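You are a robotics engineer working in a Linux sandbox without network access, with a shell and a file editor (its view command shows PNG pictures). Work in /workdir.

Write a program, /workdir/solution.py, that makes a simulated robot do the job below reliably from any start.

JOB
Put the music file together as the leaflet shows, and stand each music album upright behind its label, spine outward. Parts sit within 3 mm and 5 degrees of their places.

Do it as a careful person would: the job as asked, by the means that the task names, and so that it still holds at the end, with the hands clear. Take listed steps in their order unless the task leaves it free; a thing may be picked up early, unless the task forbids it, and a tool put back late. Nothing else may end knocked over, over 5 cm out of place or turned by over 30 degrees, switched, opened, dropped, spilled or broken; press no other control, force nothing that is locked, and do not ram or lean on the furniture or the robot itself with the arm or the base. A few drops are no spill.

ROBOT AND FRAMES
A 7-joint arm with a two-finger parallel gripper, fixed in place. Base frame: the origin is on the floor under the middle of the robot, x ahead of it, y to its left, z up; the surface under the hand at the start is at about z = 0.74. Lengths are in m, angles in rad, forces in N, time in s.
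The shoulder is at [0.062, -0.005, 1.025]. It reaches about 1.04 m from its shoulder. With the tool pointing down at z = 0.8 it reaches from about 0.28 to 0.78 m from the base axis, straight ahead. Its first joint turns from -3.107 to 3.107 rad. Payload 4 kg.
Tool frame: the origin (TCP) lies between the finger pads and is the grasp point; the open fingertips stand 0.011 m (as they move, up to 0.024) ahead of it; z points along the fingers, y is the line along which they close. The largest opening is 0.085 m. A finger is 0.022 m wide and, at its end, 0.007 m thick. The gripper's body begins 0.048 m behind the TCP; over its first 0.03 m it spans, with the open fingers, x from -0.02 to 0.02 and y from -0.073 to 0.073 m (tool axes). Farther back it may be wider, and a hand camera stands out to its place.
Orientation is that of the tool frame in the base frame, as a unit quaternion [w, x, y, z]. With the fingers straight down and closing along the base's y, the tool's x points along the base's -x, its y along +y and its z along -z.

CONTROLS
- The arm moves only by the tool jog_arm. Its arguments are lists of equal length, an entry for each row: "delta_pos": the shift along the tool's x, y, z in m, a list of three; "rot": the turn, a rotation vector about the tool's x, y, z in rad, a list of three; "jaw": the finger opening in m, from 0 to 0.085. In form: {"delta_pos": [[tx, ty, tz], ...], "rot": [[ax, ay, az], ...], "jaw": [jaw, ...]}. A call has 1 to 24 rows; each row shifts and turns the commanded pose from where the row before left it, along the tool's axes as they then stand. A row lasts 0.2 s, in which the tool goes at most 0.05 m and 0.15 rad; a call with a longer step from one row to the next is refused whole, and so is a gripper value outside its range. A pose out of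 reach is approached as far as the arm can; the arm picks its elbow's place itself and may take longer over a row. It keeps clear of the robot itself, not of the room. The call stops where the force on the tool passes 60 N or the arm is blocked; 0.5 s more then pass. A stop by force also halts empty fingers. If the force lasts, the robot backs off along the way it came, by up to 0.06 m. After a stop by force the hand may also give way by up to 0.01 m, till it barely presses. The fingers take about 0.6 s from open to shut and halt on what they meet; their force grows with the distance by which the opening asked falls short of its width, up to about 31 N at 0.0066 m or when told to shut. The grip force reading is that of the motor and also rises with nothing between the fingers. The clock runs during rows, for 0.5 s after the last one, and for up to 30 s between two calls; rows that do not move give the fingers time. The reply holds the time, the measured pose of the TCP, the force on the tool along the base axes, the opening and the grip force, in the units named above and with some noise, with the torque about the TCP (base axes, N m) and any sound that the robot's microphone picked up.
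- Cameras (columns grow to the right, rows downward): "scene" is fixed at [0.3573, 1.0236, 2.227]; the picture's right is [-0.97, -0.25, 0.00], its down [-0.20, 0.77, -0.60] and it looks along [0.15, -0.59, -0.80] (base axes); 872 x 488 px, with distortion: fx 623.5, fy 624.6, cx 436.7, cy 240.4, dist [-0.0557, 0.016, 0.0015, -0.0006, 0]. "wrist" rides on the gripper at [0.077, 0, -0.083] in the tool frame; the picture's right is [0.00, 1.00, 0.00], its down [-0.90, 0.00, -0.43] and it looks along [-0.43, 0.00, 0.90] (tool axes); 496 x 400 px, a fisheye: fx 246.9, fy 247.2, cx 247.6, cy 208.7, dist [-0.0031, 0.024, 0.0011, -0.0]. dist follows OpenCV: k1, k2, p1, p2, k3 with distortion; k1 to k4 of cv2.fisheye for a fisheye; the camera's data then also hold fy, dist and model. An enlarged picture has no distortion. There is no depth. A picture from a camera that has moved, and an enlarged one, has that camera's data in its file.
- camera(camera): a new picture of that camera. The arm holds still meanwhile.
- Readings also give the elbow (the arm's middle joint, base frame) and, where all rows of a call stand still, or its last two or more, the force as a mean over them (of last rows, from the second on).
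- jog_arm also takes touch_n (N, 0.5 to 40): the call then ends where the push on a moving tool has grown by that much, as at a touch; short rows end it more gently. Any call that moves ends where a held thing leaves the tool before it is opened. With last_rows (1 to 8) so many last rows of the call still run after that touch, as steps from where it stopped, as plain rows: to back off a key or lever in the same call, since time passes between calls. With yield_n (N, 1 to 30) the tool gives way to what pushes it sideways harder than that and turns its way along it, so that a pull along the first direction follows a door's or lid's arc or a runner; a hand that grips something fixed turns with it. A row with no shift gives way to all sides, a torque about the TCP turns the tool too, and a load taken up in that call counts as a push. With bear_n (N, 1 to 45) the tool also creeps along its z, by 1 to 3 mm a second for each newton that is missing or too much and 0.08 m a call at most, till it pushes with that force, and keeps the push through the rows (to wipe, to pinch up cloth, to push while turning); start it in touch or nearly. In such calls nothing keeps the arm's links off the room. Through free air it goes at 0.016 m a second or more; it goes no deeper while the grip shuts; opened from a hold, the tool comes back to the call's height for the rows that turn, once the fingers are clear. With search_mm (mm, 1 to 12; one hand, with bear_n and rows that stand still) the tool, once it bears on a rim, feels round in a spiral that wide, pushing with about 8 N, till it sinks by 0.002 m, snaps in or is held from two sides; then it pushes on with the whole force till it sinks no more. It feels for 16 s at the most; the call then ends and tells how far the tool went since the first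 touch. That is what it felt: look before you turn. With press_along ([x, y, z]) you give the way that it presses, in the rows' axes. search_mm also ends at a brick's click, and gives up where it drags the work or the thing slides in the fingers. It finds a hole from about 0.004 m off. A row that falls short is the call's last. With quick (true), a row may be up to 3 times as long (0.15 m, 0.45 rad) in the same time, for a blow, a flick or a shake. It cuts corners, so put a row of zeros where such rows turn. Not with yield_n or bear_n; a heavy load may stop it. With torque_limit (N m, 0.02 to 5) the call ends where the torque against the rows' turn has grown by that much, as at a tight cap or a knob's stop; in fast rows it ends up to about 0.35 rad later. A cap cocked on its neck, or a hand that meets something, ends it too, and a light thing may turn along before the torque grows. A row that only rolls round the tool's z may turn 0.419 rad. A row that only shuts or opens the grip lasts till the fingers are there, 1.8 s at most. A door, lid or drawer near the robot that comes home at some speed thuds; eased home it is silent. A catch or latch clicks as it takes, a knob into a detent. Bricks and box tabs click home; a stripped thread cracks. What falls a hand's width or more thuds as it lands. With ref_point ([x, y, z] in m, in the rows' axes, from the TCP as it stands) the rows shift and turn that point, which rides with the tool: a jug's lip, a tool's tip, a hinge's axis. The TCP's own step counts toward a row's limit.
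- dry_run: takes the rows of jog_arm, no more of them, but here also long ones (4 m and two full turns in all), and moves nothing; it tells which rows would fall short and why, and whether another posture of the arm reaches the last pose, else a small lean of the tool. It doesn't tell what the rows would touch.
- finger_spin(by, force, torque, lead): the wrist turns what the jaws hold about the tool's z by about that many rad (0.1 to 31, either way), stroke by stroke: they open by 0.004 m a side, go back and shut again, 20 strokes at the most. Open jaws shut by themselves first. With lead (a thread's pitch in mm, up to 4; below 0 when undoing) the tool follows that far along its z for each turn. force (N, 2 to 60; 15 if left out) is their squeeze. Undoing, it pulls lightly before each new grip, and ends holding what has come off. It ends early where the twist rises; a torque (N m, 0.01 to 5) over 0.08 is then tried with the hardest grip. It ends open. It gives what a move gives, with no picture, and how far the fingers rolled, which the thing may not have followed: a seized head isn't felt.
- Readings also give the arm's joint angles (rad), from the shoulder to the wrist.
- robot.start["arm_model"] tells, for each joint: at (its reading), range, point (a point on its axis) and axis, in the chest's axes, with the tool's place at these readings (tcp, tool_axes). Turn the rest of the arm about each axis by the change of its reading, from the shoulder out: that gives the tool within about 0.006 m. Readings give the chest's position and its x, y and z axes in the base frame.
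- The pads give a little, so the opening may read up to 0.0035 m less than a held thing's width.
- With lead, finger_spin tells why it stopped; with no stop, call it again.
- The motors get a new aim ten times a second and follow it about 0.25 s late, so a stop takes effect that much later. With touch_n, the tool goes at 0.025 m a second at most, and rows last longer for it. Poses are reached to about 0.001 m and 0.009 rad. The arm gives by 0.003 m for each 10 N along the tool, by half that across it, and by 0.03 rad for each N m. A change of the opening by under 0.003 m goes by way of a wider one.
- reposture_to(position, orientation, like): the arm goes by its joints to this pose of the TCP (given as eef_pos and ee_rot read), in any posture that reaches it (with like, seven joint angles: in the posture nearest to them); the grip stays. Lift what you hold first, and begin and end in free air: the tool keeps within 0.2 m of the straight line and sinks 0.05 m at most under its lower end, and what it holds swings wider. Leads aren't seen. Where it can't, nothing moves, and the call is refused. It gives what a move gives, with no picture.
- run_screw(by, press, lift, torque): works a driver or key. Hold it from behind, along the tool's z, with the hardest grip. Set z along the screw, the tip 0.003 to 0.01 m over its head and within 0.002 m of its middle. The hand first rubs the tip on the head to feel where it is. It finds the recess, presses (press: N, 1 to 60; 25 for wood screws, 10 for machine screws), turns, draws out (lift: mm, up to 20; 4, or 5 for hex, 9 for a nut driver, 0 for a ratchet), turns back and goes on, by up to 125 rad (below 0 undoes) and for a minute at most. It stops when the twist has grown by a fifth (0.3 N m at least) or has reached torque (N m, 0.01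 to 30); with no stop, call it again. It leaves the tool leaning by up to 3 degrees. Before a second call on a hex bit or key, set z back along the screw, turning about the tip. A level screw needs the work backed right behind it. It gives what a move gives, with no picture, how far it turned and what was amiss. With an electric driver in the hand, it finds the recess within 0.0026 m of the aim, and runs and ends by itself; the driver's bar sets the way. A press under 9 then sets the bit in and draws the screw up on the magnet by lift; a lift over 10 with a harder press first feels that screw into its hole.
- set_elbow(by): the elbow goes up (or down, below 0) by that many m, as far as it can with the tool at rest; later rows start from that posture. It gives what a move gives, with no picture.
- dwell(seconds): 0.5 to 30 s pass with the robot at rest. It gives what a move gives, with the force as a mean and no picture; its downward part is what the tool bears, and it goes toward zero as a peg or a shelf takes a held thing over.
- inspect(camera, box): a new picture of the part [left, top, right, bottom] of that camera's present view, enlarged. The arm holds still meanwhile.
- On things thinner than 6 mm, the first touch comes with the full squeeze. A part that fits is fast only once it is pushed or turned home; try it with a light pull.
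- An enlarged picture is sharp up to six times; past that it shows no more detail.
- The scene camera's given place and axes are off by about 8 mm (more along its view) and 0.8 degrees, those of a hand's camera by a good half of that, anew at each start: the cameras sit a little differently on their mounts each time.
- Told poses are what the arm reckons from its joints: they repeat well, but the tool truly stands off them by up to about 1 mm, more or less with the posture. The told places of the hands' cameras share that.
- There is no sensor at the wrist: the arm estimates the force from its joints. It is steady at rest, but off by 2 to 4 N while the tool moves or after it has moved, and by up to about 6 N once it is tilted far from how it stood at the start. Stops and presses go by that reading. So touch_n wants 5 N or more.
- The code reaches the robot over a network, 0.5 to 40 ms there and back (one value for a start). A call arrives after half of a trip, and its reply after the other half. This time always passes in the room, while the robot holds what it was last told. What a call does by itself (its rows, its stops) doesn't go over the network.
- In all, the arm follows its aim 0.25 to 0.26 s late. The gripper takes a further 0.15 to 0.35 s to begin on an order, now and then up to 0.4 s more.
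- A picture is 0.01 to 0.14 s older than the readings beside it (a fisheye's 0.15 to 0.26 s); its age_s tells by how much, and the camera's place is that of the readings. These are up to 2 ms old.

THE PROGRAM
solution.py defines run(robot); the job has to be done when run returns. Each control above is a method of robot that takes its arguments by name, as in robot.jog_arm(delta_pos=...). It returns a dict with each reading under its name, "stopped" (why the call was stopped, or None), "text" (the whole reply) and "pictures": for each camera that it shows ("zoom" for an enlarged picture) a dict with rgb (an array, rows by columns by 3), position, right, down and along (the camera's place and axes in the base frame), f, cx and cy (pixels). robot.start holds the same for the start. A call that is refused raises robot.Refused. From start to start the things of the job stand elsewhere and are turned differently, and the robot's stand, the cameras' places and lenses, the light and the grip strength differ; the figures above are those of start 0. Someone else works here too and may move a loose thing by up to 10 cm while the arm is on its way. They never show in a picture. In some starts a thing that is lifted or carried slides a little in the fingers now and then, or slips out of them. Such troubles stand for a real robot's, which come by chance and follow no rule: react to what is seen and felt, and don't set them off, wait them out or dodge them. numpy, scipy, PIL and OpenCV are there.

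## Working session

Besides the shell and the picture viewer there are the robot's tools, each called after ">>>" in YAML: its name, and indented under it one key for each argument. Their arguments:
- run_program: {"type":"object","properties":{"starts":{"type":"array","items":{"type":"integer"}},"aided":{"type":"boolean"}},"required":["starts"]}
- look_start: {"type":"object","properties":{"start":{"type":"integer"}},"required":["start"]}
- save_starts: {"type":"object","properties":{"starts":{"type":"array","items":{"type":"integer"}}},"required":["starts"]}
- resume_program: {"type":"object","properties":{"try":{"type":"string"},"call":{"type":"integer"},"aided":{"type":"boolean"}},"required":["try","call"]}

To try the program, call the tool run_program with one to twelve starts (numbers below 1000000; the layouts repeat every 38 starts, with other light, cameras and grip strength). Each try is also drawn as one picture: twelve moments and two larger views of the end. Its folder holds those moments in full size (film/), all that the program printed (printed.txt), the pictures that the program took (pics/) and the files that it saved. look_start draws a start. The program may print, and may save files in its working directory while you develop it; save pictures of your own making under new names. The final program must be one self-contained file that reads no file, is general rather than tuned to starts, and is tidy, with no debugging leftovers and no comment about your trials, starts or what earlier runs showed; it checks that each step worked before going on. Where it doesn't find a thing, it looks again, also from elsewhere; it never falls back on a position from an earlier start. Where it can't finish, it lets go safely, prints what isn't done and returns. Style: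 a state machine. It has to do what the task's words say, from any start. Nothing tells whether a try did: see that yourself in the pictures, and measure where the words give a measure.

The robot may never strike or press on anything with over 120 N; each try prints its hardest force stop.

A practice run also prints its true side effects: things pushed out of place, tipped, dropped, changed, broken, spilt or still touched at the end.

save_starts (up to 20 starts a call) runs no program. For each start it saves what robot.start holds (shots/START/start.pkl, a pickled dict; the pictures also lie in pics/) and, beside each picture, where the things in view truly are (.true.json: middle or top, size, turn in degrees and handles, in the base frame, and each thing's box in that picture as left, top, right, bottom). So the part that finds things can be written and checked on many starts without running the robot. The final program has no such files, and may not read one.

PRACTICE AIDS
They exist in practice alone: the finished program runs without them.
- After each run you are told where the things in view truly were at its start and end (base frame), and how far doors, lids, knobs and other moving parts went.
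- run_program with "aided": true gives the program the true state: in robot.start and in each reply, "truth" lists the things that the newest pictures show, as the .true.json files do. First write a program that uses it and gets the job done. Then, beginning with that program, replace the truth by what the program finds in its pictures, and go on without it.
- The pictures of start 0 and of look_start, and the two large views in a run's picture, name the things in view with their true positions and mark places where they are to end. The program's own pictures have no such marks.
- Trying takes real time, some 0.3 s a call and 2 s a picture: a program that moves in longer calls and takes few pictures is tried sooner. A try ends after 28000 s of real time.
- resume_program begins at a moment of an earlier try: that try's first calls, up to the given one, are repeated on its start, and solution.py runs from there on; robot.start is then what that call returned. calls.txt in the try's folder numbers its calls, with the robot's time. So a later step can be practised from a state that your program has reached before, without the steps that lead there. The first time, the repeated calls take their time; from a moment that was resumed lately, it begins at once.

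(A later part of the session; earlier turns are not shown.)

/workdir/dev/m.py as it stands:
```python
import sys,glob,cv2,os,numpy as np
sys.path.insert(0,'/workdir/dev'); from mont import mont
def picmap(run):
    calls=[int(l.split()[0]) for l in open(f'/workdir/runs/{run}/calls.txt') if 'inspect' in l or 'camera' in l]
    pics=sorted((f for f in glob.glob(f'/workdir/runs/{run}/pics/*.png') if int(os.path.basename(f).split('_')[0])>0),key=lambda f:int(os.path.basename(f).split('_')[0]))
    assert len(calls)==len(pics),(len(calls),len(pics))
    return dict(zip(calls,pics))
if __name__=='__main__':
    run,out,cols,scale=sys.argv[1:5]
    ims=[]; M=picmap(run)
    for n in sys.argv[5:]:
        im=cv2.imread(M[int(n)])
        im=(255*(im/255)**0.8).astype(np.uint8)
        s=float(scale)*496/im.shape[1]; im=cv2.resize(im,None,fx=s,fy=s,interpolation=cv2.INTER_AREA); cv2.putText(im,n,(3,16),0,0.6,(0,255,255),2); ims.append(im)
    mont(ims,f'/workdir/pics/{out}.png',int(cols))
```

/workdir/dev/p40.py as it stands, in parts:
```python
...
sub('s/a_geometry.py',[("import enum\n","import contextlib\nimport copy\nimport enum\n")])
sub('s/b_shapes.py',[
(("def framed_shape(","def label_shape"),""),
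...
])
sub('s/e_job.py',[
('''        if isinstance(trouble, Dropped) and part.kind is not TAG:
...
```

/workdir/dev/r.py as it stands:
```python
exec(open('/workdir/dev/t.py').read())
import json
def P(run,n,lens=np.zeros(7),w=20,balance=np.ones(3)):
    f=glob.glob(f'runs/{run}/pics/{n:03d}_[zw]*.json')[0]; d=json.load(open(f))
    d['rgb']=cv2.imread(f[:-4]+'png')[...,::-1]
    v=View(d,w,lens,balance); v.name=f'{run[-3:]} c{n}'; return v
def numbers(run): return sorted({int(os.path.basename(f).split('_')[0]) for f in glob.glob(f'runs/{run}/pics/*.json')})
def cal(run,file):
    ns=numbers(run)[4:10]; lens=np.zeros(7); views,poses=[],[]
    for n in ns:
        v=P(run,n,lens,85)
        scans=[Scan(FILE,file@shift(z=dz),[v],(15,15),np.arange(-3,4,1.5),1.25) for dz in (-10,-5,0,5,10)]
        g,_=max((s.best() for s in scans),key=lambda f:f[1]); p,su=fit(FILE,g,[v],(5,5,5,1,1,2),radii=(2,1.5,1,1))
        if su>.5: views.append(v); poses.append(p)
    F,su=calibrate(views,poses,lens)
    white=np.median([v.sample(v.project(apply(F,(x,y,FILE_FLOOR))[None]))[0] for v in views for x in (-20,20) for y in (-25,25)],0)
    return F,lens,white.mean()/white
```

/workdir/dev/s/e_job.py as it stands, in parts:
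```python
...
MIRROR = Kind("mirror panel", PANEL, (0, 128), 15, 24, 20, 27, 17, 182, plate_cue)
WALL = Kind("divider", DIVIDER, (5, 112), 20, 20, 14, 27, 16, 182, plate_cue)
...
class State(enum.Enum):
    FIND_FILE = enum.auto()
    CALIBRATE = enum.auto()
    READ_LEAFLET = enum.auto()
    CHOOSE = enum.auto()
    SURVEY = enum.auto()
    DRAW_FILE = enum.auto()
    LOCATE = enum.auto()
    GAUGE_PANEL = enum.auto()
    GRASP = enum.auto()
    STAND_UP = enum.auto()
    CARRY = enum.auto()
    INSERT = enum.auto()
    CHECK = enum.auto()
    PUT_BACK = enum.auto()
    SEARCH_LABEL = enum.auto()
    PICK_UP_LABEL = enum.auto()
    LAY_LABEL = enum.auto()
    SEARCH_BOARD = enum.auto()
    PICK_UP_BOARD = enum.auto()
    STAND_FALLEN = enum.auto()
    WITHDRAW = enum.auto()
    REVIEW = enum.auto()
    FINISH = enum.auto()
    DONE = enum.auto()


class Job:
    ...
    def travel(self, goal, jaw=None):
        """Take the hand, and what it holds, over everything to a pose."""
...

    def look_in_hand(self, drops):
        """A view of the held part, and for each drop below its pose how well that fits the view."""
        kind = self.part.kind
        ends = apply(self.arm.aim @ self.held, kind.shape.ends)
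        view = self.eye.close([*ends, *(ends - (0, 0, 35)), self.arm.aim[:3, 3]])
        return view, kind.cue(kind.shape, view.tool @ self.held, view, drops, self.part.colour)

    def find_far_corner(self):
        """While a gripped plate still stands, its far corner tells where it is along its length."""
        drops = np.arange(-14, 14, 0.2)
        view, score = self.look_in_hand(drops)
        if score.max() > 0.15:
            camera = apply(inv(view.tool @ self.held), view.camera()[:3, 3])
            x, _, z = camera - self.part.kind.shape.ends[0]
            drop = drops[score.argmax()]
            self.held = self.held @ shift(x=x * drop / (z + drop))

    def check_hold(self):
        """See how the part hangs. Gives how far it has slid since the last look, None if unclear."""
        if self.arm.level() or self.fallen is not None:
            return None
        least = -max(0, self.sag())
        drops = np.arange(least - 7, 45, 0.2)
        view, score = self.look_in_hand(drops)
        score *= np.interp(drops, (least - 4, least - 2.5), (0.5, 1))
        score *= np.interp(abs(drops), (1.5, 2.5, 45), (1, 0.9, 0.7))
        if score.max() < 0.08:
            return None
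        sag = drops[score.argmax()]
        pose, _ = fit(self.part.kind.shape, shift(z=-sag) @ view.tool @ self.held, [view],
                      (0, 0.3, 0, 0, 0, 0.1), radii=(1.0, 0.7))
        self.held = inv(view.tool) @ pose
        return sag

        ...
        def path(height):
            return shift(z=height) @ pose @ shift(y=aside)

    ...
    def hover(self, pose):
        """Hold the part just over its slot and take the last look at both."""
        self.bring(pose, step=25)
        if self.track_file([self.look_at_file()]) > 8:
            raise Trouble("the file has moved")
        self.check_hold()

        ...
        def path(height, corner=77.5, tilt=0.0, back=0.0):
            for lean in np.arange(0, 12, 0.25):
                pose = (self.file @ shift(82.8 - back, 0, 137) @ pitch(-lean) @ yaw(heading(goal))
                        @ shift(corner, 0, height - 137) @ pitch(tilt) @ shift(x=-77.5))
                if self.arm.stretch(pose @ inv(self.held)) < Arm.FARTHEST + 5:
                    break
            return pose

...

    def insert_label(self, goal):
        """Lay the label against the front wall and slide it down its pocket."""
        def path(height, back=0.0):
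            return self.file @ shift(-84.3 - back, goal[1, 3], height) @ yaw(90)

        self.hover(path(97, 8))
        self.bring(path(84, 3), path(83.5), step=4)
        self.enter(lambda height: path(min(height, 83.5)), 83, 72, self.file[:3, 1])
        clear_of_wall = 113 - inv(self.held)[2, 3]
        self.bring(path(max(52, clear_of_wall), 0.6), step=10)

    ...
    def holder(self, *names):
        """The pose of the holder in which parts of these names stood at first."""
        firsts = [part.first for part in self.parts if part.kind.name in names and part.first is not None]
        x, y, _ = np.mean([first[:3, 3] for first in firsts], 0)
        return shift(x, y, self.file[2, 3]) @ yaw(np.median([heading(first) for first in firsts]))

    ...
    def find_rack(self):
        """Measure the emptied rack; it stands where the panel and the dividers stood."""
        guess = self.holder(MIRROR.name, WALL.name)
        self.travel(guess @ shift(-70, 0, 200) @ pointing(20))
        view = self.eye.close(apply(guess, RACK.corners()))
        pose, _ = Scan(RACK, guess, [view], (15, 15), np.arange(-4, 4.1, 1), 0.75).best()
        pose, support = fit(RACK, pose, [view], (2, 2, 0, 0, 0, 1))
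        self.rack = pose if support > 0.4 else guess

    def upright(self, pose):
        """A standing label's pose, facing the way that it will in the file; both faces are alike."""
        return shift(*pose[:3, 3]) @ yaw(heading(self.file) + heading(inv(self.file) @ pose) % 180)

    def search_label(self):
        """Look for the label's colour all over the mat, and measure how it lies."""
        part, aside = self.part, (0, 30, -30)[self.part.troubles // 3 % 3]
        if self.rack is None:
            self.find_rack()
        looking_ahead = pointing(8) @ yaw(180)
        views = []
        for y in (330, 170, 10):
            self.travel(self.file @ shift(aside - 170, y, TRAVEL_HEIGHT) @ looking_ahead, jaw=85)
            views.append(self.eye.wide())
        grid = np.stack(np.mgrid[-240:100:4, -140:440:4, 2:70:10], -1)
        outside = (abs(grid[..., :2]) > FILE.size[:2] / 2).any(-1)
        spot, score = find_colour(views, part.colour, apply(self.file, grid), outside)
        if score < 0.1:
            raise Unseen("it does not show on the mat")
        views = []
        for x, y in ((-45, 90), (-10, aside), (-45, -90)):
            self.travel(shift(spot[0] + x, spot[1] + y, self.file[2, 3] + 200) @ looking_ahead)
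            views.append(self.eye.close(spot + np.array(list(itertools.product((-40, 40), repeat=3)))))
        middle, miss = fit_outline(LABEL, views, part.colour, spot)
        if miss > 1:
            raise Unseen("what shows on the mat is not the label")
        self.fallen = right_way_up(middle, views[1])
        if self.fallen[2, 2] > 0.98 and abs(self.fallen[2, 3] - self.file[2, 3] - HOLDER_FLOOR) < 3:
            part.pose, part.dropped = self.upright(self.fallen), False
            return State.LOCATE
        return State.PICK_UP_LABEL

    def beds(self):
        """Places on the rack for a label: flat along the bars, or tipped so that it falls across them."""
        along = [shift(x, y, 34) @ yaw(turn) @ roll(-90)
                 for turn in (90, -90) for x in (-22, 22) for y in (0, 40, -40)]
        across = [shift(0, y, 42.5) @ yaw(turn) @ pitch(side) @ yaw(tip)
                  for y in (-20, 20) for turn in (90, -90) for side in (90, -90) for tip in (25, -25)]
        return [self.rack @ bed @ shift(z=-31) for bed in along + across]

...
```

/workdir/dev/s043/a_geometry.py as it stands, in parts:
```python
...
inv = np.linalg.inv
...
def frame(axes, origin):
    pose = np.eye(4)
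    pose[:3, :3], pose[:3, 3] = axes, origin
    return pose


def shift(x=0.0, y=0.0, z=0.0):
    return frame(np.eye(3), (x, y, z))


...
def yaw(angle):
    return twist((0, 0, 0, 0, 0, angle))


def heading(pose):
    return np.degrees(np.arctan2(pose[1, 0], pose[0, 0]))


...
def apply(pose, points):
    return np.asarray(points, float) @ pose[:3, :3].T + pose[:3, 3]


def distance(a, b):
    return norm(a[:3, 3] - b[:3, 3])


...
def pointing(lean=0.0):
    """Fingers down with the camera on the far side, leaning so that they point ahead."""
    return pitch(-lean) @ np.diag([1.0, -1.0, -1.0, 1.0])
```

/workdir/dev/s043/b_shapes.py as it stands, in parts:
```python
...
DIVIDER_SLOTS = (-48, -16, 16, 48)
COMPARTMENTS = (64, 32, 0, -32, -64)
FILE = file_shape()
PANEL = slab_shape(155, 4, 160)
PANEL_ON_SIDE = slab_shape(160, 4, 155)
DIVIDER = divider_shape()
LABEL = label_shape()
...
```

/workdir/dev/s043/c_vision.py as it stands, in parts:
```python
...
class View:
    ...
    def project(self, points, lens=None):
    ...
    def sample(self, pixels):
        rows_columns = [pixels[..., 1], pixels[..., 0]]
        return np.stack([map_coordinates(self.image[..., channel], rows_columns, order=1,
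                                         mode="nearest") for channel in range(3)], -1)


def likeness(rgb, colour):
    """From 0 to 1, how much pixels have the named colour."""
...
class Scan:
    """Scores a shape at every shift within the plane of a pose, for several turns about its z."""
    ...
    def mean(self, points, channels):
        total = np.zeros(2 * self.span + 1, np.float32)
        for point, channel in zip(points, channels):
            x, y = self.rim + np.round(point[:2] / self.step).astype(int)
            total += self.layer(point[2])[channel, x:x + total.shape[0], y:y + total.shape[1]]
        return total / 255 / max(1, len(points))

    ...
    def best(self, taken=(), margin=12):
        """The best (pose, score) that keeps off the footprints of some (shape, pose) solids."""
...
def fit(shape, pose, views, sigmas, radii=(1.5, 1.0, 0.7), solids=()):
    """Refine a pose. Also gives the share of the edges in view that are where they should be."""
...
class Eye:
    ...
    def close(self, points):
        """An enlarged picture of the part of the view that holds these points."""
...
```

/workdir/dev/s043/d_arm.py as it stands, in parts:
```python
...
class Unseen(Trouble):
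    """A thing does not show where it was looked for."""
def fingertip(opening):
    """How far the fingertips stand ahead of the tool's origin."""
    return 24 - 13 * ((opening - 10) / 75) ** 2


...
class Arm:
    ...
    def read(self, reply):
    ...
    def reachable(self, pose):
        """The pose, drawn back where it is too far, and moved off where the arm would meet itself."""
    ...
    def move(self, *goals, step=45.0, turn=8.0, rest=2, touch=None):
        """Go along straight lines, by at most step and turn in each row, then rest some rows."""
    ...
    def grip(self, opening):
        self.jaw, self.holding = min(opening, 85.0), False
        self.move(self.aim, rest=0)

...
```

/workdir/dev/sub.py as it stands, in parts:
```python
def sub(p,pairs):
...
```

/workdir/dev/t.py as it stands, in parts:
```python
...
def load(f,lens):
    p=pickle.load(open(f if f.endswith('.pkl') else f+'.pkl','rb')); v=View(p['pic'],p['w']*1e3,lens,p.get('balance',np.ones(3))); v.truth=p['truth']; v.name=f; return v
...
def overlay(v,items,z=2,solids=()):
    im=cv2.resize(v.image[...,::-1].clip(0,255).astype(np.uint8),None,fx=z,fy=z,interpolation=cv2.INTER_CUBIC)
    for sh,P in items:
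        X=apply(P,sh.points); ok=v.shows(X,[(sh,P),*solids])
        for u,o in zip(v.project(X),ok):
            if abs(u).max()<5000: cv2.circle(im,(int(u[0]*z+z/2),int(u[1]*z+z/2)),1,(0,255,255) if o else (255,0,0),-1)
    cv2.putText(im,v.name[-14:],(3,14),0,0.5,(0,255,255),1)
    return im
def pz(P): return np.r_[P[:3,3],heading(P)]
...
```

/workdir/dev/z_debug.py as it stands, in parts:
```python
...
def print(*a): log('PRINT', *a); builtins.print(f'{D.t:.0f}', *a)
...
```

```bash
cd /workdir; sed -n '/^class Eye/,$p' dev/s/d_arm.py; cat > dev/t50.py <<'E'
exec(open('/workdir/dev/r.py').read())
from m import picmap
run='043_start142'; M=picmap(run); num={c:int(os.path.basename(f).split('_')[0]) for c,f in M.items()}
F0,lens,bal=pickle.load(open('/tmp/c142.pkl','rb'))
V=lambda c,w=20:P(run,num[c],lens,w,bal)
F=shift(641.9,-3.7,746.9)@yaw(-1.8)
sol=[(PANEL,F@shift(82.8,0,12)@yaw(90))]+[(DIVIDER,F@shift(1.5,y,12)) for y in DIVIDER_SLOTS]
for a,b,z in ((542,545,546),(661,664,665)):
    file=F
    for c in (a,b):
        v=V(c,3); so=sol+[(LABEL,v.tool@inv(shift(0,0,58)@pointing(0)))]+[(LABEL,F@shift(-84.9,y,48)@yaw(90)) for y in (64,32,-32,-64)]
        p,s=fit(FILE,file,[v],(2,2,.3,0,0,1),solids=so); print(c,'stage1',pz(inv(F)@p),round(s,2))
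        g,sc=Scan(FILE,file,[v],(14,14),np.arange(-4,5,1.),1.,solids=so).best()
        p2,s2=fit(FILE,g,[v],(2,2,.3,0,0,1),solids=so); print(c,'stage2',pz(inv(F)@g),pz(inv(F)@p2),round(s2,2))
        file=p if s>.68 or s>s2-0.1*(distance(p2,file)>2) else p2
        if c==b:
            im=overlay(v,[(FILE,p2)],z=3,solids=so); cv2.imwrite(f'pics/o{c}.png',im[200:1000,500:1488])
E
python3 dev/t50.py
```

```text
542 stage1 [-0.34  0.44  0.   -0.06] 0.75
542 stage2 [-6.  1.  0. -0.] [-5.24  0.37 -0.34  0.08] 0.58
545 stage1 [-1.25  0.38 -0.56 -0.09] 0.71
545 stage2 [-1.34  0.44  0.   -0.06] [-1.46  0.4  -0.74 -0.06] 0.7
661 stage1 [-0.06  0.51 -0.12 -0.09] 0.74
661 stage2 [-5.  1.  0. -0.] [-4.98  0.37  0.54  0.01] 0.62
664 stage1 [-1.35  0.27 -0.59 -0.08] 0.62
664 stage2 [-7.06 -0.48 -0.12 -1.09] [-8.01  0.12 -0.15  0.04] 0.58
```

```bash
cd /workdir; grep -n "class Eye" dev/s/*.py; cat dev/s/d_arm.py | sed -n 1,62p;  sed -n '89,$p' dev/s/d_arm.py; sed -n '/^class Eye/,$p' dev/s/c_vision.py; grep -n "def distance" -A4 dev/s/a_geometry.py
```

```text
dev/s/c_vision.py:506:class Eye:
# ---------------------------------------------------------------- moving

class Trouble(Exception):
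    """A step did not work out."""


class Blocked(Trouble):
    """The hand or the held part met something."""


class Short(Blocked):
    """The arm does not get to a pose along a straight line."""


class Dropped(Trouble):
    """The held part has left the fingers."""


class Slid(Trouble):
    """The held part no longer hangs in the fingers as it has to."""


class Stuck(Trouble):
    """The part does not go into its place, and may have turned in the fingers."""


class Unseen(Trouble):
    """A thing does not show where it was looked for."""


def fingertip(opening):
    """How far the fingertips stand ahead of the tool's origin."""
    return 24 - 13 * ((opening - 10) / 75) ** 2


def hand_points(opening, gap=False):
    """Points that fill the fingers, maybe the gap too, the gripper, the wrist and the camera."""
    half, tip = opening / 2, fingertip(opening)
    inner = 0 if gap else half
    boxes = [((-11, inner, tip - 20), (11, half + 9, tip)), ((-12, inner, -20), (12, half + 16, tip - 20)),
             ((-21, half, -48), (21, half + 36, -17)), ((-23, 0, -110), (23, 74, -46)),
             ((-46, 0, -330), (46, 46, -85)), ((40, 0, -115), (102, 26, -66))]
    grids = [np.meshgrid(*(np.linspace(a, b, 2 + int((b - a) / 7)) for a, b in zip(*box))) for box in boxes]
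    points = np.concatenate([np.reshape(grid, (3, -1)).T for grid in grids])
    return np.r_[points, points * (1, -1, 1)]


def label_grips(label):
    """Poses of the tool with its fingertips round a fallen label, each with the width there."""
    ways = [(0, z) for z in (44, 38, 31, 24, 17, 11)] + [(2, 31)] + [(1, z) for z in (44, 31, 17)]
    leans = (0, 12, -12, 24, -24, 45, -45, 35, -35)
    for depth, (axis, z), lean in itertools.product((6, 3.5, 1, -1.4, -3.9), ways, leans):
        corner = depth + 11 * np.tan(np.radians(abs(lean)))     # of the pads, past the label's middle
        if abs(label[2, axis]) < 0.4 and corner > 0.9:
            y = label[:3, axis] * (1 if label[1, axis] < 0 else -1)
            x = np.cross(y, (0, 0, -1)) / norm(y[:2])
            tip = frame(np.c_[x, y, np.cross(x, y)], apply(label, (0, 0, z))) @ pitch(lean)
            width = LABEL.size[axis]
            for turn in (0, 180):
                yield tip @ shift(z=depth - fingertip(width)) @ yaw(turn), width


class Relief:
    """How high some (shape, pose) solids stand over the mat, on a grid of 1 mm round a pose."""

    SIZE = 1400

    def __init__(self, middle, solids):
        self.grid = shift(self.SIZE / 2, self.SIZE / 2) @ inv(middle)
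        heights = np.zeros((self.SIZE, self.SIZE), np.float32)
        tops = [apply(self.grid @ pose, [(x0, y0, z), (x1, y0, z), (x1, y1, z), (x0, y1, z)])
                for shape, pose in solids for (x0, y0, _), (x1, y1, z) in shape.boxes]
        for top in sorted(tops, key=lambda top: top[0, 2]):
            cv2.fillConvexPoly(heights, np.int32(top[:, 1::-1].round()), top[0, 2])
        self.heights = cv2.dilate(heights, np.ones((5, 5)))

    def clearance(self, pose, points):
        points = apply(self.grid @ pose, points)
        x, y = np.clip(points[:, :2].round().astype(int), 0, self.SIZE - 1).T
        return (points[:, 2] - self.heights[x, y]).min()


class Arm:
    """Moves the tool through poses and keeps the latest readings."""

    FARTHEST, NEAREST = 722.0, 270.0

    def __init__(self, robot):
        self.robot = robot
        model = robot.start["arm_model"]
        chest = frame(np.transpose(robot.start["chest axes"]),
                      np.multiply(robot.start["chest position"], 1000))
        self.zero, self.limits = np.array(model["at"]), np.array(model["range"])
        self.pivots = apply(chest, np.multiply(model["point"], 1000))
        self.axes = np.array(model["axis"]) @ chest[:3, :3].T
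        self.axes /= norm(self.axes, axis=1, keepdims=True)
        self.home = chest @ frame(Rotation.from_matrix(np.transpose(model["tool_axes"])).as_matrix(),
                                  np.multiply(model["tcp"], 1000))
        self.shoulder, self.wrist = self.pivots[1], apply(inv(self.home), self.pivots[5])
        self.upper_arm, self.forearm = norm(np.diff(self.pivots[1::2], axis=0), axis=1)
        self.jaw, self.holding = 85.0, False
        self.read(robot.start)
        self.aim = self.pose

    def read(self, reply):
        w, x, y, z = reply["ee_rot"]
        self.pose = frame(Rotation.from_quat([x, y, z, w]).as_matrix(),
                          np.multiply(reply["eef_pos"], 1000))
        self.force = np.array(reply.get("mean force", reply["contact_force"]))
        self.opening = reply["gripper_width"] * 1000
        self.joints = np.array(reply["joint angles"])
        return reply

    def level(self):
        """Whether the fingers point ahead rather than down."""
        return leaning(self.aim) > 60

    def stretch(self, pose):
        return norm(apply(pose, self.wrist) - self.shoulder)

    def bend(self, pose):
        """The angle between the forearm and the fingers, with the elbow on top."""
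        x, y, z = apply(pose, self.wrist) - self.shoulder
        reach = self.stretch(pose)
        cosine = (self.forearm ** 2 + reach ** 2 - self.upper_arm ** 2) / (2 * self.forearm * reach)
        slope = np.arcsin(z / reach) - np.arccos(np.clip(cosine, -1, 1))
        forearm = np.r_[np.cos(slope) * np.array([x, y]) / np.hypot(x, y), np.sin(slope)]
        return np.degrees(np.arccos(np.clip(forearm @ pose[:3, 2], -1, 1)))

    def reachable(self, pose):
        """The pose, drawn back where it is too far, and moved off where the arm would meet itself."""
        for _ in range(200):
            wrist = apply(pose, self.wrist) - self.shoulder
            if norm(wrist) > self.FARTHEST:
                pose = shift(x=-2) @ pose
            elif norm(wrist - (0, 0, 420)) < 270:
                pose = shift(x=2) @ pose
            elif self.bend(pose) > 110:
                out = norm(wrist[:2])
                pose = (shift(*wrist[:2] * -2 / out) if out > 280 else shift(z=-2)) @ pose
            elif norm(wrist) < self.NEAREST:
                pose = shift(z=2) @ pose
            else:
                break
        return pose

    def at_ease(self, pose, most_lean):
        """Whether the arm works well at a pose: in reach, the fingers neither too flat nor turned back."""
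        wrist = apply(pose, self.wrist) - self.shoulder
        return (norm(wrist[:2]) > 250 and self.NEAREST < norm(wrist) < self.FARTHEST - 15
                and leaning(pose) < most_lean and pose[0, 2] > -0.3)

    def attains(self, pose):
        """Whether the joints' ranges allow a pose."""
        return norm(untwist(inv(pose) @ self.forward(self.posture(pose)))) < 2

    def forward(self, joints):
        """The tool's pose at these joint angles."""
        motion = np.eye(4)
        for pivot, axis, angle in zip(self.pivots, self.axes, joints - self.zero):
            motion = motion @ twist(np.r_[pivot, np.degrees(axis * angle)]) @ shift(*-pivot)
        return motion @ self.home

    def posture(self, goal):
        """Joint angles for a pose, with the elbow on top and the forearm hardly rolled."""
        def misses(joints):
            error = untwist(inv(goal) @ self.forward(joints))
            return np.r_[error[:3] / 5, error[3:], joints[2]]

        x, y, _ = apply(goal, self.wrist) - self.shoulder
        bearing, lean = np.arctan2(y, x), np.radians(leaning(goal))
        righting = Rotation.align_vectors([(0, 0, -1)], [goal[:3, 2]])[0].as_matrix()
        side = yaw(-np.degrees(bearing))[:3, :3] @ righting @ goal[:3, :3]
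        spin = np.arctan2(side[0, 1], -side[1, 1])
        low, high = self.limits.T + ((0.04,), (-0.04,))
        start = np.clip([bearing, 0.3, 0, 1.5, 0, 1.4 - 1.5 * lean, spin], low, high)
        return least_squares(misses, start, bounds=(low, high), max_nfev=30).x

    def reposture(self, goal, joints):
        x, y, z, w = Rotation.from_matrix(goal[:3, :3]).as_quat()
        reply = self.robot.reposture_to(position=(goal[:3, 3] / 1000).tolist(),
                                        orientation=[w, x, y, z], like=joints.tolist())
        self.settle(self.read(reply), goal)

    def swing(self, goal):
        """Go through free air by the joints, in one go or in two; failing that, in a straight line."""
        joints = self.posture(goal)
        between = (self.joints + joints) / 2
        halfway = self.forward(between)
        halfway[2, 3] = max(halfway[2, 3], min(goal[2, 3], self.aim[2, 3]))
        for legs in ([(goal, joints)], [(halfway, between), (goal, joints)]):
            with contextlib.suppress(self.robot.Refused):
                for leg in legs:
                    self.reposture(*leg)
                return
        self.move(goal)

    def move(self, *goals, step=45.0, turn=8.0, rest=2, touch=None):
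        """Go along straight lines, by at most step and turn in each row, then rest some rows."""
        poses = [self.aim]
        for goal in goals:
            start = poses[-1]
            line, arc = goal[:3, 3] - start[:3, 3], untwist(inv(start) @ goal) * (0, 0, 0, 1, 1, 1)
            count = int(max(1, np.ceil(norm(line) / step - 1e-6), np.ceil(norm(arc) / turn - 1e-6)))
            poses += [shift(*line * k / count) @ start @ twist(arc * k / count)
                      for k in range(1, count + 1)]
        poses += poses[-1:] * rest
        for first in range(0, len(poses) - 1, 24):
            batch = poses[first:first + 25]
            rows = np.array([untwist(inv(a) @ b) for a, b in zip(batch, batch[1:])])
            reply = self.robot.jog_arm(delta_pos=(rows[:, :3] / 1000).tolist(),
                                       rot=np.radians(rows[:, 3:]).tolist(),
                                       jaw=[self.jaw / 1000] * len(rows),
                                       **({"touch_n": touch} if touch else {}))
            self.settle(self.read(reply), batch[-1])

    def settle(self, reply, goal):
        arrived = not reply["stopped"] and distance(self.pose, goal) < 8
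        self.aim = goal if arrived else self.pose
        if self.holding and (self.opening < 1.2 or "left the tool" in (reply["stopped"] or "")):
            self.holding = False
            raise Dropped("the part left the fingers")
        if not arrived:
            raise Blocked(reply["stopped"]) if reply["stopped"] else Short("the arm fell short")

    def grip(self, opening):
        self.jaw, self.holding = min(opening, 85.0), False
        self.move(self.aim, rest=0)

    def rise(self, height, **options):
        """Go straight up to a height of the tool, drawing back as the arm's reach demands."""
        way = height - self.aim[2, 3]
        if way > 0.5:
            shares = np.linspace(0, 1, 2 + int(way / 45))[1:]
            poses = [self.reachable(shift(z=way * share) @ self.aim) for share in shares]
            try:
                self.move(*poses, **options)
            except Short:
                self.swing(self.forward(self.posture(poses[-1])))


class Eye:
    """Takes the hand camera's pictures."""

    def __init__(self, robot, arm):
        self.robot, self.arm = robot, arm
        self.lens, self.balance = np.zeros(7), np.ones(3)
        self.first = self.view(robot.start["pictures"]["wrist"])

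    def view(self, picture):
        return View(picture, self.arm.opening, self.lens, self.balance)

    def wide(self):
        return self.view(self.robot.camera(camera="wrist")["pictures"]["wrist"])

    def close(self, points):
        """An enlarged picture of the part of the view that holds these points."""
        pixels = self.first.project(apply(self.first.tool @ inv(self.arm.aim), points))
        size = np.array(self.first.image.shape[1::-1])
        low, high = np.clip(pixels.min(0) - 12, 0, size), np.clip(pixels.max(0) + 12, 0, size)
        half = np.clip((high - low).max(), 100, 300) / 2
        middle = np.clip((low + high) / 2, half, size - half)
        box = [int(value) for value in np.r_[middle - half, middle + half]]
        return self.view(self.robot.inspect(camera="wrist", box=box)["pictures"]["zoom"])


68:def distance(a, b):
69-    return norm(a[:3, 3] - b[:3, 3])
70-
71-
72-def unlike(a, b):
```

```bash
cd /workdir; cat > dev/t51.py <<'E'
exec(open('/workdir/dev/r.py').read())
from m import picmap
import re
FILES={135:(574,50,574,50,0),136:(674,50,639,50,0),137:(624,-50,625,-51,0),138:(574,100,574,100,0),139:(574,50,574,50,0),140:(624,50,624,50,0),141:(574,100,575,101,.5),142:(674,0,642.5,-3.5,-1.8),143:(674,0,639,0,0),161:(524,-50,524,-51,0),169:(524,-50,524,-50,0),171:(524,50,525,51,0)}
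for st in map(int,sys.argv[1:]):
    run=f'043_start{st}'; M=picmap(run); num={c:int(os.path.basename(f).split('_')[0]) for c,f in M.items()}
    x0,y0,x1,y1,t=FILES[st]
    F0,lens,bal=cal(run,shift(x0,y0,747))
    g=shift(x1-x0+F0[0,3],y1-y0+F0[1,3],F0[2,3])@yaw(t)
    J={c:json.load(open(f[:-3]+'json')) for c,f in M.items()}
    def tool(c):
        d=J[c]; return frame(np.array([d['right'],d['down'],d['along']]).T,np.multiply(d['position'],1000))
    cs=sorted(M); cases=[]
    for i,c in enumerate(cs):
        if 'zoom' not in M[c] or J[c]['f']>300 or i+3>=len(cs): continue
        v=P(run,num[c],lens,3,bal); t=inv(g)@v.tool
        if abs(t[0,3]+100)<18 and 140<t[2,3]<165 and abs(heading(t)%180-90)<5 and J[cs[i+1]]['f']>500 and cs[i+1]==c+1: cases.append((c,c+1,t[:3,3]))
    pickle.dump((lens,bal,g,cases,num),open(f'/tmp/h{st}.pkl','wb')); print(st,pz(g),len(cases),flush=True)
E
(python3 dev/t51.py 135 136 137 138 139 140 & python3 dev/t51.py 141 142 143 161 169 171; wait)
```

```text
135 [573.63  49.47 747.63   0.  ] 8
141 [574.72 101.29 746.39   0.5 ] 10
142 [641.66  -4.64 747.2   -1.8 ] 12
136 [638.31  49.95 747.24   0.  ] 10
143 [638.17   0.37 746.52   0.  ] 10
137 [625.71 -51.74 748.09   0.  ] 10
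161 [523.26 -50.89 746.25   0.  ] 10
138 [574.54 100.16 746.11   0.  ] 10
169 [523.83 -50.25 746.82   0.  ] 10
139 [573.68  50.22 746.63   0.  ] 10
140 [624.67  50.1  745.78   0.  ] 10
171 [524.39  51.71 746.51   0.  ] 10
```

```bash
cd /workdir; cat > dev/t52.py <<'E'
exec(open('/workdir/dev/r.py').read())
for st in map(int,sys.argv[1:]):
    run=f'043_start{st}'; lens,bal,g,cases,num=pickle.load(open(f'/tmp/h{st}.pkl','rb'))
    base=[(PANEL,g@shift(82.8,0,12)@yaw(90))]+[(DIVIDER,g@shift(1.5,y,12)) for y in DIVIDER_SLOTS]
    done=[]
    for a,b,t in cases:
        A,B=P(run,num[a],lens,3,bal),P(run,num[b],lens,3,bal); y=min(COMPARTMENTS,key=lambda y:abs(y+2-t[1]))
        so=base+[(LABEL,A.tool@inv(shift(0,0,58)@pointing(0)))]+[(LABEL,g@shift(-84.9,q,48)@yaw(90)) for q in done if q!=y]; done.append(y)
        if t[0]<-102: continue
        out=f'{st} y{y:4d} f{A.focal[0]:4.0f}'
        for vs in ([A],[B],[A,B]):
            p,s=fit(FILE,g,vs,(2,2,.3,0,0,1),solids=so)
            false=[fit(FILE,g@shift(x=dx),vs,(2,2,.3,0,0,1),solids=so) for dx in (-7,-5,5)]
            fs=max([s2 for p2,s2 in false if distance(p2,p)>2]+[0])
            e=(inv(g)@p@shift(-85,y,80))[:3,3]-(-85,y,80)
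            out+=f' | x{e[0]:5.1f} y{e[1]:5.1f} s{s:.2f} false{fs:.2f}'
        print(out,flush=True)
E
(python3 dev/t52.py 135 136 137 138 139 140 > /tmp/o1 & python3 dev/t52.py 141 142 143 161 169 171 > /tmp/o2; wait); cat /tmp/o1 /tmp/o2
```

```text
135 y  32 f 180 | x -0.0 y  0.0 s0.80 false0.52 | x  0.2 y  0.2 s0.95 false0.29 | x  0.2 y -0.0 s0.85 false0.44
135 y -32 f 172 | x  0.3 y -0.2 s0.86 false0.48 | x  0.6 y  0.1 s0.97 false0.32 | x  0.5 y -0.1 s0.87 false0.44
135 y -64 f 181 | x -0.2 y  0.3 s0.77 false0.31 | x  0.3 y  0.5 s0.94 false0.36 | x -0.0 y  0.3 s0.76 false0.28
135 y  64 f 188 | x  0.2 y  0.0 s0.64 false0.46 | x  0.5 y -0.1 s0.88 false0.26 | x  0.4 y -0.1 s0.69 false0.43
136 y  32 f 179 | x -0.2 y -0.2 s0.85 false0.60 | x  0.2 y -0.1 s0.92 false0.25 | x  0.2 y -0.3 s0.84 false0.50
136 y -32 f 171 | x -0.1 y -0.3 s0.85 false0.39 | x  0.3 y -0.2 s0.95 false0.37 | x  0.2 y -0.5 s0.86 false0.40
136 y -64 f 179 | x -0.2 y -0.3 s0.83 false0.32 | x  0.4 y -0.2 s0.93 false0.29 | x  0.1 y -0.4 s0.81 false0.33
136 y  64 f 195 | x -0.1 y  0.1 s0.85 false0.68 | x  0.3 y -0.2 s0.87 false0.38 | x  0.2 y -0.4 s0.82 false0.60
136 y   0 f 159 | x -0.6 y -0.3 s0.81 false0.50 | x  0.1 y -0.0 s0.91 false0.36 | x  0.0 y -0.4 s0.76 false0.47
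137 y  32 f 178 | x -0.7 y  1.1 s0.72 false0.42 | x -0.4 y  1.1 s0.97 false0.25 | x -0.3 y  0.9 s0.75 false0.34
137 y -32 f 172 | x -1.0 y  0.9 s0.79 false0.39 | x -0.5 y  1.2 s0.94 false0.30 | x -0.7 y  0.9 s0.80 false0.38
137 y -64 f 181 | x -0.8 y  1.1 s0.72 false0.25 | x -0.3 y  1.3 s0.89 false0.43 | x -0.6 y  1.0 s0.72 false0.27
137 y  64 f 194 | x -0.3 y  1.2 s0.47 false0.47 | x -0.3 y  1.3 s0.86 false0.40 | x -0.3 y  1.2 s0.58 false0.44
137 y   0 f 156 | x -0.6 y  1.0 s0.79 false0.46 | x  0.0 y  1.2 s0.94 false0.29 | x -0.0 y  1.0 s0.76 false0.42
138 y  32 f 177 | x -0.4 y  0.3 s0.73 false0.39 | x  0.1 y  0.3 s0.91 false0.36 | x  0.1 y  0.1 s0.76 false0.33
138 y -32 f 172 | x -0.1 y  0.0 s0.77 false0.42 | x  0.4 y  0.2 s0.89 false0.34 | x  0.1 y  0.0 s0.80 false0.40
138 y -64 f 182 | x -0.0 y -0.1 s0.76 false0.29 | x  0.5 y  0.2 s0.90 false0.38 | x  0.2 y -0.1 s0.78 false0.27
138 y  64 f 192 | x -0.4 y  0.5 s0.61 false0.47 | x  0.2 y  0.2 s0.86 false0.50 | x  0.1 y  0.3 s0.68 false0.45
138 y   0 f 116 | x -0.8 y -0.0 s0.73 false0.56 | x  0.1 y  0.2 s0.81 false0.39 | x  0.1 y -0.1 s0.78 false0.53
139 y  32 f 178 | x -0.2 y -0.0 s0.77 false0.54 | x  0.1 y  0.1 s0.92 false0.26 | x  0.1 y -0.1 s0.79 false0.45
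139 y -32 f 172 | x -0.2 y  0.0 s0.84 false0.47 | x  0.0 y  0.2 s0.89 false0.32 | x -0.1 y  0.0 s0.86 false0.41
139 y -64 f 181 | x -0.2 y -0.1 s0.83 false0.33 | x  0.2 y  0.2 s0.94 false0.31 | x -0.0 y -0.2 s0.81 false0.31
139 y  64 f 191 | x -0.2 y  0.3 s0.85 false0.62 | x  0.2 y  0.1 s0.91 false0.25 | x  0.1 y -0.1 s0.86 false0.55
139 y   0 f 116 | x -0.5 y -0.1 s0.74 false0.58 | x  0.1 y  0.2 s0.82 false0.26 | x  0.0 y -0.1 s0.74 false0.49
140 y  32 f 178 | x -0.5 y  0.0 s0.76 false0.47 | x -0.1 y -0.0 s0.89 false0.30 | x -0.1 y -0.1 s0.80 false0.40
140 y -32 f 172 | x -0.6 y -0.3 s0.79 false0.45 | x -0.1 y -0.1 s0.89 false0.27 | x -0.3 y -0.3 s0.81 false0.42
140 y -64 f 181 | x -0.4 y -0.3 s0.82 false0.35 | x -0.0 y -0.2 s0.94 false0.38 | x -0.2 y -0.4 s0.84 false0.29
140 y  64 f 192 | x -0.3 y  0.1 s0.72 false0.56 | x  0.0 y -0.4 s0.90 false0.37 | x -0.1 y -0.3 s0.78 false0.51
140 y   0 f 116 | x -0.3 y -0.1 s0.75 false0.54 | x  0.1 y -0.0 s0.91 false0.35 | x  0.1 y -0.3 s0.75 false0.48
141 y  32 f 182 | x -0.3 y  0.1 s0.89 false0.56 | x  0.1 y -0.1 s0.89 false0.33 | x  0.0 y -0.1 s0.86 false0.49
141 y -32 f 170 | x -0.7 y -0.2 s0.87 false0.50 | x -0.0 y -0.1 s0.92 false0.37 | x -0.3 y -0.3 s0.85 false0.48
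141 y -64 f 181 | x -0.5 y -0.1 s0.79 false0.40 | x -0.0 y -0.0 s0.90 false0.41 | x -0.2 y -0.2 s0.79 false0.31
141 y  64 f 195 | x -0.4 y  0.2 s0.83 false0.69 | x -0.0 y -0.4 s0.86 false0.52 | x -0.1 y -0.3 s0.82 false0.61
141 y   0 f 166 | x -1.1 y  0.3 s0.79 false0.53 | x -0.2 y -0.1 s0.91 false0.26 | x -0.2 y  0.0 s0.78 false0.47
142 y  32 f 175 | x -0.4 y  1.5 s0.78 false0.48 | x -0.0 y  0.3 s0.65 false0.46 | x  0.0 y  1.6 s0.77 false0.41
142 y -32 f 173 | x -0.1 y  1.0 s0.86 false0.38 | x  0.1 y  1.3 s0.92 false0.31 | x  0.1 y  1.0 s0.87 false0.36
142 y -64 f 183 | x -0.4 y  1.2 s0.77 false0.31 | x  0.1 y  1.5 s0.91 false0.36 | x -0.2 y  1.1 s0.77 false0.29
142 y  64 f 191 | x -1.2 y  1.9 s0.70 false0.43 | x  0.3 y  0.5 s0.25 false0.54 | x -0.1 y  1.4 s0.69 false0.40
142 y   0 f 116 | x -0.8 y  1.5 s0.66 false0.53 | x -0.0 y  1.5 s0.73 false0.30 | x -0.1 y  1.5 s0.63 false0.50
142 y   0 f 116 | x -1.0 y  1.3 s0.63 false0.57 | x  0.7 y -0.5 s0.43 false0.32 | x  0.6 y  1.4 s0.60 false0.48
143 y  32 f 178 | x -0.1 y  0.0 s0.83 false0.53 | x  0.4 y  0.2 s0.91 false0.24 | x  0.3 y -0.1 s0.84 false0.44
143 y -32 f 173 | x -0.1 y  0.0 s0.82 false0.45 | x  0.3 y  0.3 s0.91 false0.28 | x  0.1 y  0.0 s0.84 false0.39
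143 y -64 f 182 | x -0.2 y -0.2 s0.84 false0.34 | x  0.3 y -0.0 s0.90 false0.36 | x -0.0 y -0.3 s0.83 false0.29
143 y  64 f 191 | x -0.0 y  0.2 s0.85 false0.63 | x  0.4 y -0.2 s0.91 false0.24 | x  0.3 y -0.2 s0.84 false0.57
143 y   0 f 158 | x  0.0 y -0.0 s0.78 false0.57 | x  0.3 y  0.2 s0.81 false0.27 | x  0.3 y -0.1 s0.78 false0.49
161 y  32 f 177 | x  0.5 y  0.8 s0.75 false0.44 | x  0.7 y  0.8 s0.89 false0.34 | x  0.7 y  0.7 s0.80 false0.37
161 y -32 f 174 | x -0.2 y  0.8 s0.80 false0.40 | x  0.1 y  1.0 s0.91 false0.26 | x  0.0 y  0.7 s0.80 false0.38
161 y -64 f 182 | x -0.5 y  0.7 s0.83 false0.28 | x -0.1 y  0.8 s0.90 false0.39 | x -0.4 y  0.6 s0.81 false0.27
161 y  64 f 192 | x  0.3 y  0.9 s0.66 false0.50 | x  0.8 y  0.9 s0.89 false0.41 | x  0.7 y  0.8 s0.73 false0.49
161 y   0 f 116 | x -0.8 y  0.1 s0.66 false0.53 | x  0.6 y  0.6 s0.90 false0.38 | x  0.6 y  0.2 s0.67 false0.49
169 y  32 f 178 | x -0.1 y -0.2 s0.81 false0.55 | x  0.3 y -0.2 s0.97 false0.33 | x  0.3 y -0.4 s0.85 false0.44
169 y -32 f 173 | x -0.6 y -0.1 s0.84 false0.36 | x -0.3 y  0.2 s0.89 false0.26 | x -0.4 y -0.1 s0.85 false0.33
169 y -64 f 182 | x -0.5 y -0.1 s0.85 false0.33 | x -0.0 y -0.2 s0.86 false0.40 | x -0.4 y -0.3 s0.85 false0.32
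169 y  64 f 193 | x -0.0 y  0.3 s0.79 false0.65 | x  0.1 y  0.1 s0.85 false0.16 | x  0.1 y  0.1 s0.83 false0.59
169 y   0 f 116 | x -0.7 y -0.1 s0.76 false0.54 | x  0.2 y -0.1 s0.94 false0.33 | x  0.2 y -0.3 s0.76 false0.50
171 y  32 f 178 | x -1.0 y -0.9 s0.78 false0.47 | x -0.8 y -1.0 s0.82 false0.29 | x -0.7 y -1.1 s0.75 false0.40
171 y -32 f 174 | x -0.8 y -1.3 s0.87 false0.38 | x -0.3 y -1.2 s0.90 false0.24 | x -0.5 y -1.4 s0.87 false0.45
171 y -64 f 184 | x -0.3 y -1.1 s0.81 false0.33 | x  0.2 y -1.0 s0.93 false0.37 | x -0.1 y -1.2 s0.83 false0.29
171 y  64 f 192 | x -1.2 y -0.8 s0.57 false0.54 | x -0.7 y -1.0 s0.80 false0.53 | x -0.8 y -1.2 s0.59 false0.54
171 y   0 f 157 | x -1.0 y -1.2 s0.86 false0.54 | x -0.2 y -1.1 s0.89 false0.24 | x -0.2 y -1.3 s0.81 false0.46
```

```bash
cd /workdir/dev; python3 - <<'E'
from sub import sub
sub('s/e_job.py',[
('''    def look_in_hand(self, drops):
        """A view of the held part, and for each drop below its pose how well that fits the view."""
        kind = self.part.kind
        ends = apply(self.arm.aim @ self.held, kind.shape.ends)
        view = self.eye.close([*ends, *(ends - (0, 0, 35)), self.arm.aim[:3, 3]])
        return view, kind.cue(kind.shape, view.tool @ self.held, view, drops, self.part.colour)
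''','''    def look_in_hand(self):
        ends = apply(self.arm.aim @ self.held, self.part.kind.shape.ends)
        return self.eye.close([*ends, *(ends - (0, 0, 35)), self.arm.aim[:3, 3]])

    def rate_drops(self, drops):
        """A view of the held part, and for each drop below its pose how well that fits the view."""
        kind, view = self.part.kind, self.look_in_hand()
        return view, kind.cue(kind.shape, view.tool @ self.held, view, drops, self.part.colour)
'''),
('''        drops = np.arange(-14, 14, 0.2)
        view, score = self.look_in_hand(drops)''','''        drops = np.arange(-14, 14, 0.2)
        view, score = self.rate_drops(drops)'''),
('''        drops = np.arange(least - 7, 45, 0.2)
        view, score = self.look_in_hand(drops)''','''        drops = np.arange(least - 7, 45, 0.2)
        view, score = self.rate_drops(drops)'''),
('''        self.hover(path(97, 8))
''','''        self.hover(path(97, 8))
        self.find_pocket()
'''),
('''    def insert_label(self, goal):
''','''    def find_pocket(self):
        """The front wall's edges lie close together; a sharp view past the held label tells them apart."""
        view, solids = self.look_in_hand(), self.solids()
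        fits = [fit(FILE, self.file @ shift(x, y), [view], (2, 2, 0, 0, 0, 0.1), solids=solids)
                for x in np.arange(-9, 9.1, 1.5) for y in (0, -1.5, 1.5)]
        pose, support = max(fits, key=lambda found: found[1] - distance(found[0], self.file) / 100)
        if support > 0.65:
            self.file = pose

    def insert_label(self, goal):
'''),
('''    SEARCH_LABEL = enum.auto()
''','''    SEARCH_LABEL = enum.auto()
    RAKE_LABEL = enum.auto()
'''),
('''        """Measure the emptied rack; it stands where the panel and the dividers stood."""
        guess = self.holder(MIRROR.name, WALL.name)
        self.travel(guess @ shift(-70, 0, 200) @ pointing(20))
''','''        """Measure the emptied rack, where the panel and the dividers stood. Gives the view of it."""
        guess = self.holder(MIRROR.name, WALL.name)
        self.travel(guess @ shift(-70, 0, 200) @ pointing(20), jaw=85)
'''),
('''        self.rack = pose if support > 0.4 else guess
''','''        self.rack = pose if support > 0.4 else guess
        return view

    def find_in_gaps(self, view):
        """The pose of the label's middle if the view of the rack shows it in a gap, else None."""
        xs = np.arange(-80, 81, 2)
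        places = np.stack(np.meshgrid(RACK_GAPS, xs, np.arange(-9, 10, 2), 15, indexing="ij"), -1)[..., 0, :]
        places = np.stack([places[..., 1], places[..., 0] + places[..., 2], places[..., 3]], -1)
        shown = likeness(view.sample(view.project(apply(self.rack, places))), self.part.colour).mean(2)
        gap = shown.sum(1).argmax()
        if shown[gap].sum() < 1.5:
            return None
        return self.rack @ shift(np.average(xs, weights=shown[gap]), RACK_GAPS[gap], 15)
'''),
('''        if self.rack is None:
            self.find_rack()
        looking_ahead''','''        in_gap = self.find_in_gaps(self.find_rack())
        looking_ahead'''),
('''        if score < 0.1:
            raise Unseen("it does not show on the mat")
        views = []
''','''        if in_gap is not None and (score < 0.1 or spot[2] < self.rack[2, 3] + 27):
            self.fallen = in_gap
            return State.RAKE_LABEL
        if score < 0.1:
            raise Unseen("it does not show on the mat")
        views = []
'''),
('''    def beds(self):
''','''    def rake_label(self):
        """Push the label along its gap and out of the rack, with the tips of the shut fingers."""
        def tips(x, z):
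            return self.arm.reachable(self.rack @ shift(x, gap, z) @ pointing(20) @ shift(z=-fingertip(0)))

        arm, (x, gap, _) = self.arm, apply(inv(self.rack), self.fallen[:3, 3])
        self.travel(tips(x + 52, 85))
        arm.grip(0)
        arm.move(tips(x + 52, 45))
        with contextlib.suppress(Blocked):
            arm.move(tips(x + 52, 16), touch=7)
        height = apply(inv(self.rack) @ arm.aim, (0, 0, fingertip(0)))[2]
        arm.move(tips(-62, height), touch=14)
        arm.move(tips(-55, height), tips(-55, 70), step=15)
        self.part.troubles += 1
        return State.WITHDRAW

    def beds(self):
'''),
])
sub('s/b_shapes.py',[('''COMPARTMENTS = (64, 32, 0, -32, -64)
''','''COMPARTMENTS = (64, 32, 0, -32, -64)
RACK_GAPS = (-60, -20, 20, 60)
''')])
sub('s/e_job.py',[('''        xs = np.arange(-80, 81, 2)
        places = np.stack(np.meshgrid(RACK_GAPS, xs, np.arange(-9, 10, 2), 15, indexing="ij"), -1)[..., 0, :]
        places = np.stack([places[..., 1], places[..., 0] + places[..., 2], places[..., 3]], -1)
''','''        xs = np.arange(-80, 81, 2)
        places = np.array([[[(x, gap + y, 15) for y in range(-9, 10, 2)] for x in xs] for gap in RACK_GAPS])
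''')])
E
cd ..; grep -n "def apply" -A4 dev/s/a_geometry.py; grep -n "def pointing" -A5 dev/s/a_geometry.py; grep -n "def shift" -A4 dev/s/a_geometry.py
cat > dev/t53.py <<'E'
exec(open('/workdir/dev/r.py').read())
class J(Job):
    def __init__(s): pass
    def look_in_hand(s): return s.B
    def solids(s): return s.so
rng=np.random.default_rng(0)
for st in map(int,sys.argv[1:]):
    run=f'043_start{st}'; lens,bal,g,cases,num=pickle.load(open(f'/tmp/h{st}.pkl','rb'))
    done=[]; out=f'{st}'
    for a,b,t in cases:
        A,B=P(run,num[a],lens,3,bal),P(run,num[b],lens,3,bal); y=min(COMPARTMENTS,key=lambda y:abs(y+2-t[1]))
        def sol(g): return [(PANEL,g@shift(82.8,0,12)@yaw(90))]+[(DIVIDER,g@shift(1.5,y,12)) for y in DIVIDER_SLOTS]+[(LABEL,A.tool@inv(shift(0,0,58)@pointing(0)))]+[(LABEL,g@shift(-84.9,q,48)@yaw(90)) for q in done if q!=y]
        done.append(y)
        if t[0]<-102: continue
        ref,_=fit(FILE,g,[A,B],(2,2,.3,0,0,1),solids=sol(g)); out+=' |'
        for dx in (0,-5,-8):
            p,s=fit(FILE,g@shift(x=dx),[A],(2,2,.3,0,0,1),solids=sol(g))
            j=J(); j.file=p; j.B=B; j.so=sol(p); t0=time.time(); j.find_pocket()
            e=(inv(ref)@j.file@shift(-85,y,80))[:3,3]-(-85,y,80)
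            out+=f' {e[0]:4.1f},{e[1]:4.1f}'+('!' if j.file is p else '')
    print(out,round(time.time()-t0,1),flush=True)
E
(python3 dev/t53.py 135 136 137 138 139 140 > /tmp/o1 & python3 dev/t53.py 141 142 143 161 169 171 > /tmp/o2; wait); cat /tmp/o1 /tmp/o2
```

```text
64:def apply(pose, points):
65-    return np.asarray(points, float) @ pose[:3, :3].T + pose[:3, 3]
66-
67-
68-def distance(a, b):
77:def pointing(lean=0.0):
78-    """Fingers down with the camera on the far side, leaning so that they point ahead."""
79-    return pitch(-lean) @ np.diag([1.0, -1.0, -1.0, 1.0])
80-
81-
30:def shift(x=0.0, y=0.0, z=0.0):
31-    return frame(np.eye(3), (x, y, z))
32-
33-
34-def twist(values):
135 |  0.1, 0.0 -0.0, 0.4  0.0, 0.1 |  0.1, 0.0  0.2, 0.1  0.2, 0.1 |  0.3,-0.2  0.3,-0.1  0.3,-0.0 | -0.1, 0.1  0.1, 0.1  0.1, 0.3 0.9
136 |  0.1, 0.0 -0.1, 0.4 -0.1, 0.4 |  0.3,-0.1  0.3,-0.0  0.3,-0.1 |  0.3,-0.2  0.4, 0.3  0.4, 0.2 |  0.1, 0.0  0.1, 0.2 -0.0, 0.5 |  0.2,-0.0  0.1, 0.2  0.1, 0.1 1.0
137 |  0.0,-0.1 -0.1, 0.2 -0.1, 0.3 |  0.2, 0.1  0.3, 0.1  0.3, 0.1 |  0.4,-0.2  0.5,-0.3  0.5,-0.2 |  0.0, 0.0  0.0, 0.3  0.0, 0.3 |  0.1,-0.1  0.0, 0.5  0.1, 0.4 1.0
138 |  0.1,-0.0  0.0, 0.1 -0.0, 0.1 |  0.3, 0.1  0.4, 0.1  0.5, 0.2 |  0.3,-0.1  0.4,-0.0  0.4,-0.0 |  0.1, 0.1  0.1, 0.4  0.1, 0.3 |  0.1, 0.0 -0.0, 0.8  0.1, 0.3 1.0
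139 |  0.1,-0.0 -0.1, 0.4 -0.0, 0.2 |  0.1, 0.1  0.2, 0.1  0.2, 0.1 |  0.3,-0.2  0.3, 0.1  0.2, 0.2 |  0.1,-0.0  0.1, 0.4  0.1, 0.4 |  0.1, 0.0  0.1, 0.2  0.1, 0.1 0.9
140 |  0.1,-0.0 -0.0, 0.3  0.0, 0.2 |  0.2, 0.1  0.3, 0.2  0.3, 0.2 |  0.2,-0.0  0.3, 0.1  0.3, 0.2 |  0.1,-0.0  0.1, 0.2  0.2, 0.0 |  0.0,-0.1  0.0, 0.2  0.0, 0.0 0.9
141 |  0.0,-0.0 -0.1, 0.2 -0.1, 0.1 |  0.3, 0.1  0.3, 0.2  0.3, 0.2 |  0.3,-0.1  0.3,-0.2  0.3,-0.1 |  0.0, 0.0  0.1, 0.1  0.1,-0.0 |  0.1,-0.2  0.0, 0.2  0.0, 0.1 0.9
142 |  0.1,-0.2 -0.1,-0.0 -0.1, 0.0 |  0.1,-0.0  0.3, 0.0  0.3, 0.0 |  0.3,-0.1  0.4, 0.1 -4.0,-1.3 |  0.3, 0.1  0.5,-0.3 -9.8,-3.5! |  0.1,-0.1  0.1, 0.3  0.2,-0.0 |  0.1,-0.1 -0.0, 0.4  0.1, 0.1 0.9
143 |  0.1,-0.0 -0.1, 0.6  0.0, 0.1 |  0.2, 0.1  0.2, 0.2  0.2, 0.2 |  0.3,-0.1  0.4,-0.1  0.4,-0.1 |  0.1, 0.0  0.1, 0.3  0.1, 0.2 |  0.1,-0.1 -0.0, 0.7  0.1, 0.2 0.9
161 |  0.0, 0.0 -0.0, 0.2 -0.0, 0.2 |  0.2,-0.0  0.3, 0.0  0.2, 0.0 |  0.3,-0.2  0.4,-0.2  0.3,-0.1 |  0.1,-0.1  0.2, 0.1  0.3, 0.1 |  0.1, 0.2  0.1, 0.4  0.1, 0.4 0.9
169 |  0.1,-0.0 -0.0, 0.2 -0.0, 0.2 |  0.3, 0.1  0.3, 0.1  0.2, 0.1 |  0.4,-0.2  0.3,-0.1  0.4, 0.0 |  0.1,-0.0  0.1, 0.3  0.0, 0.4 |  0.1,-0.0 -0.1, 0.6  0.0, 0.3 0.9
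171 |  0.0,-0.0 -0.0, 0.2 -0.1, 0.1 |  0.2, 0.0  0.2, 0.1  0.1, 0.1 |  0.4,-0.2  0.3, 0.2  0.3, 0.3 |  0.1, 0.0  0.1, 0.3 -0.0, 0.6 |  0.1, 0.1 -0.1, 0.8  0.1, 0.3 0.9
```

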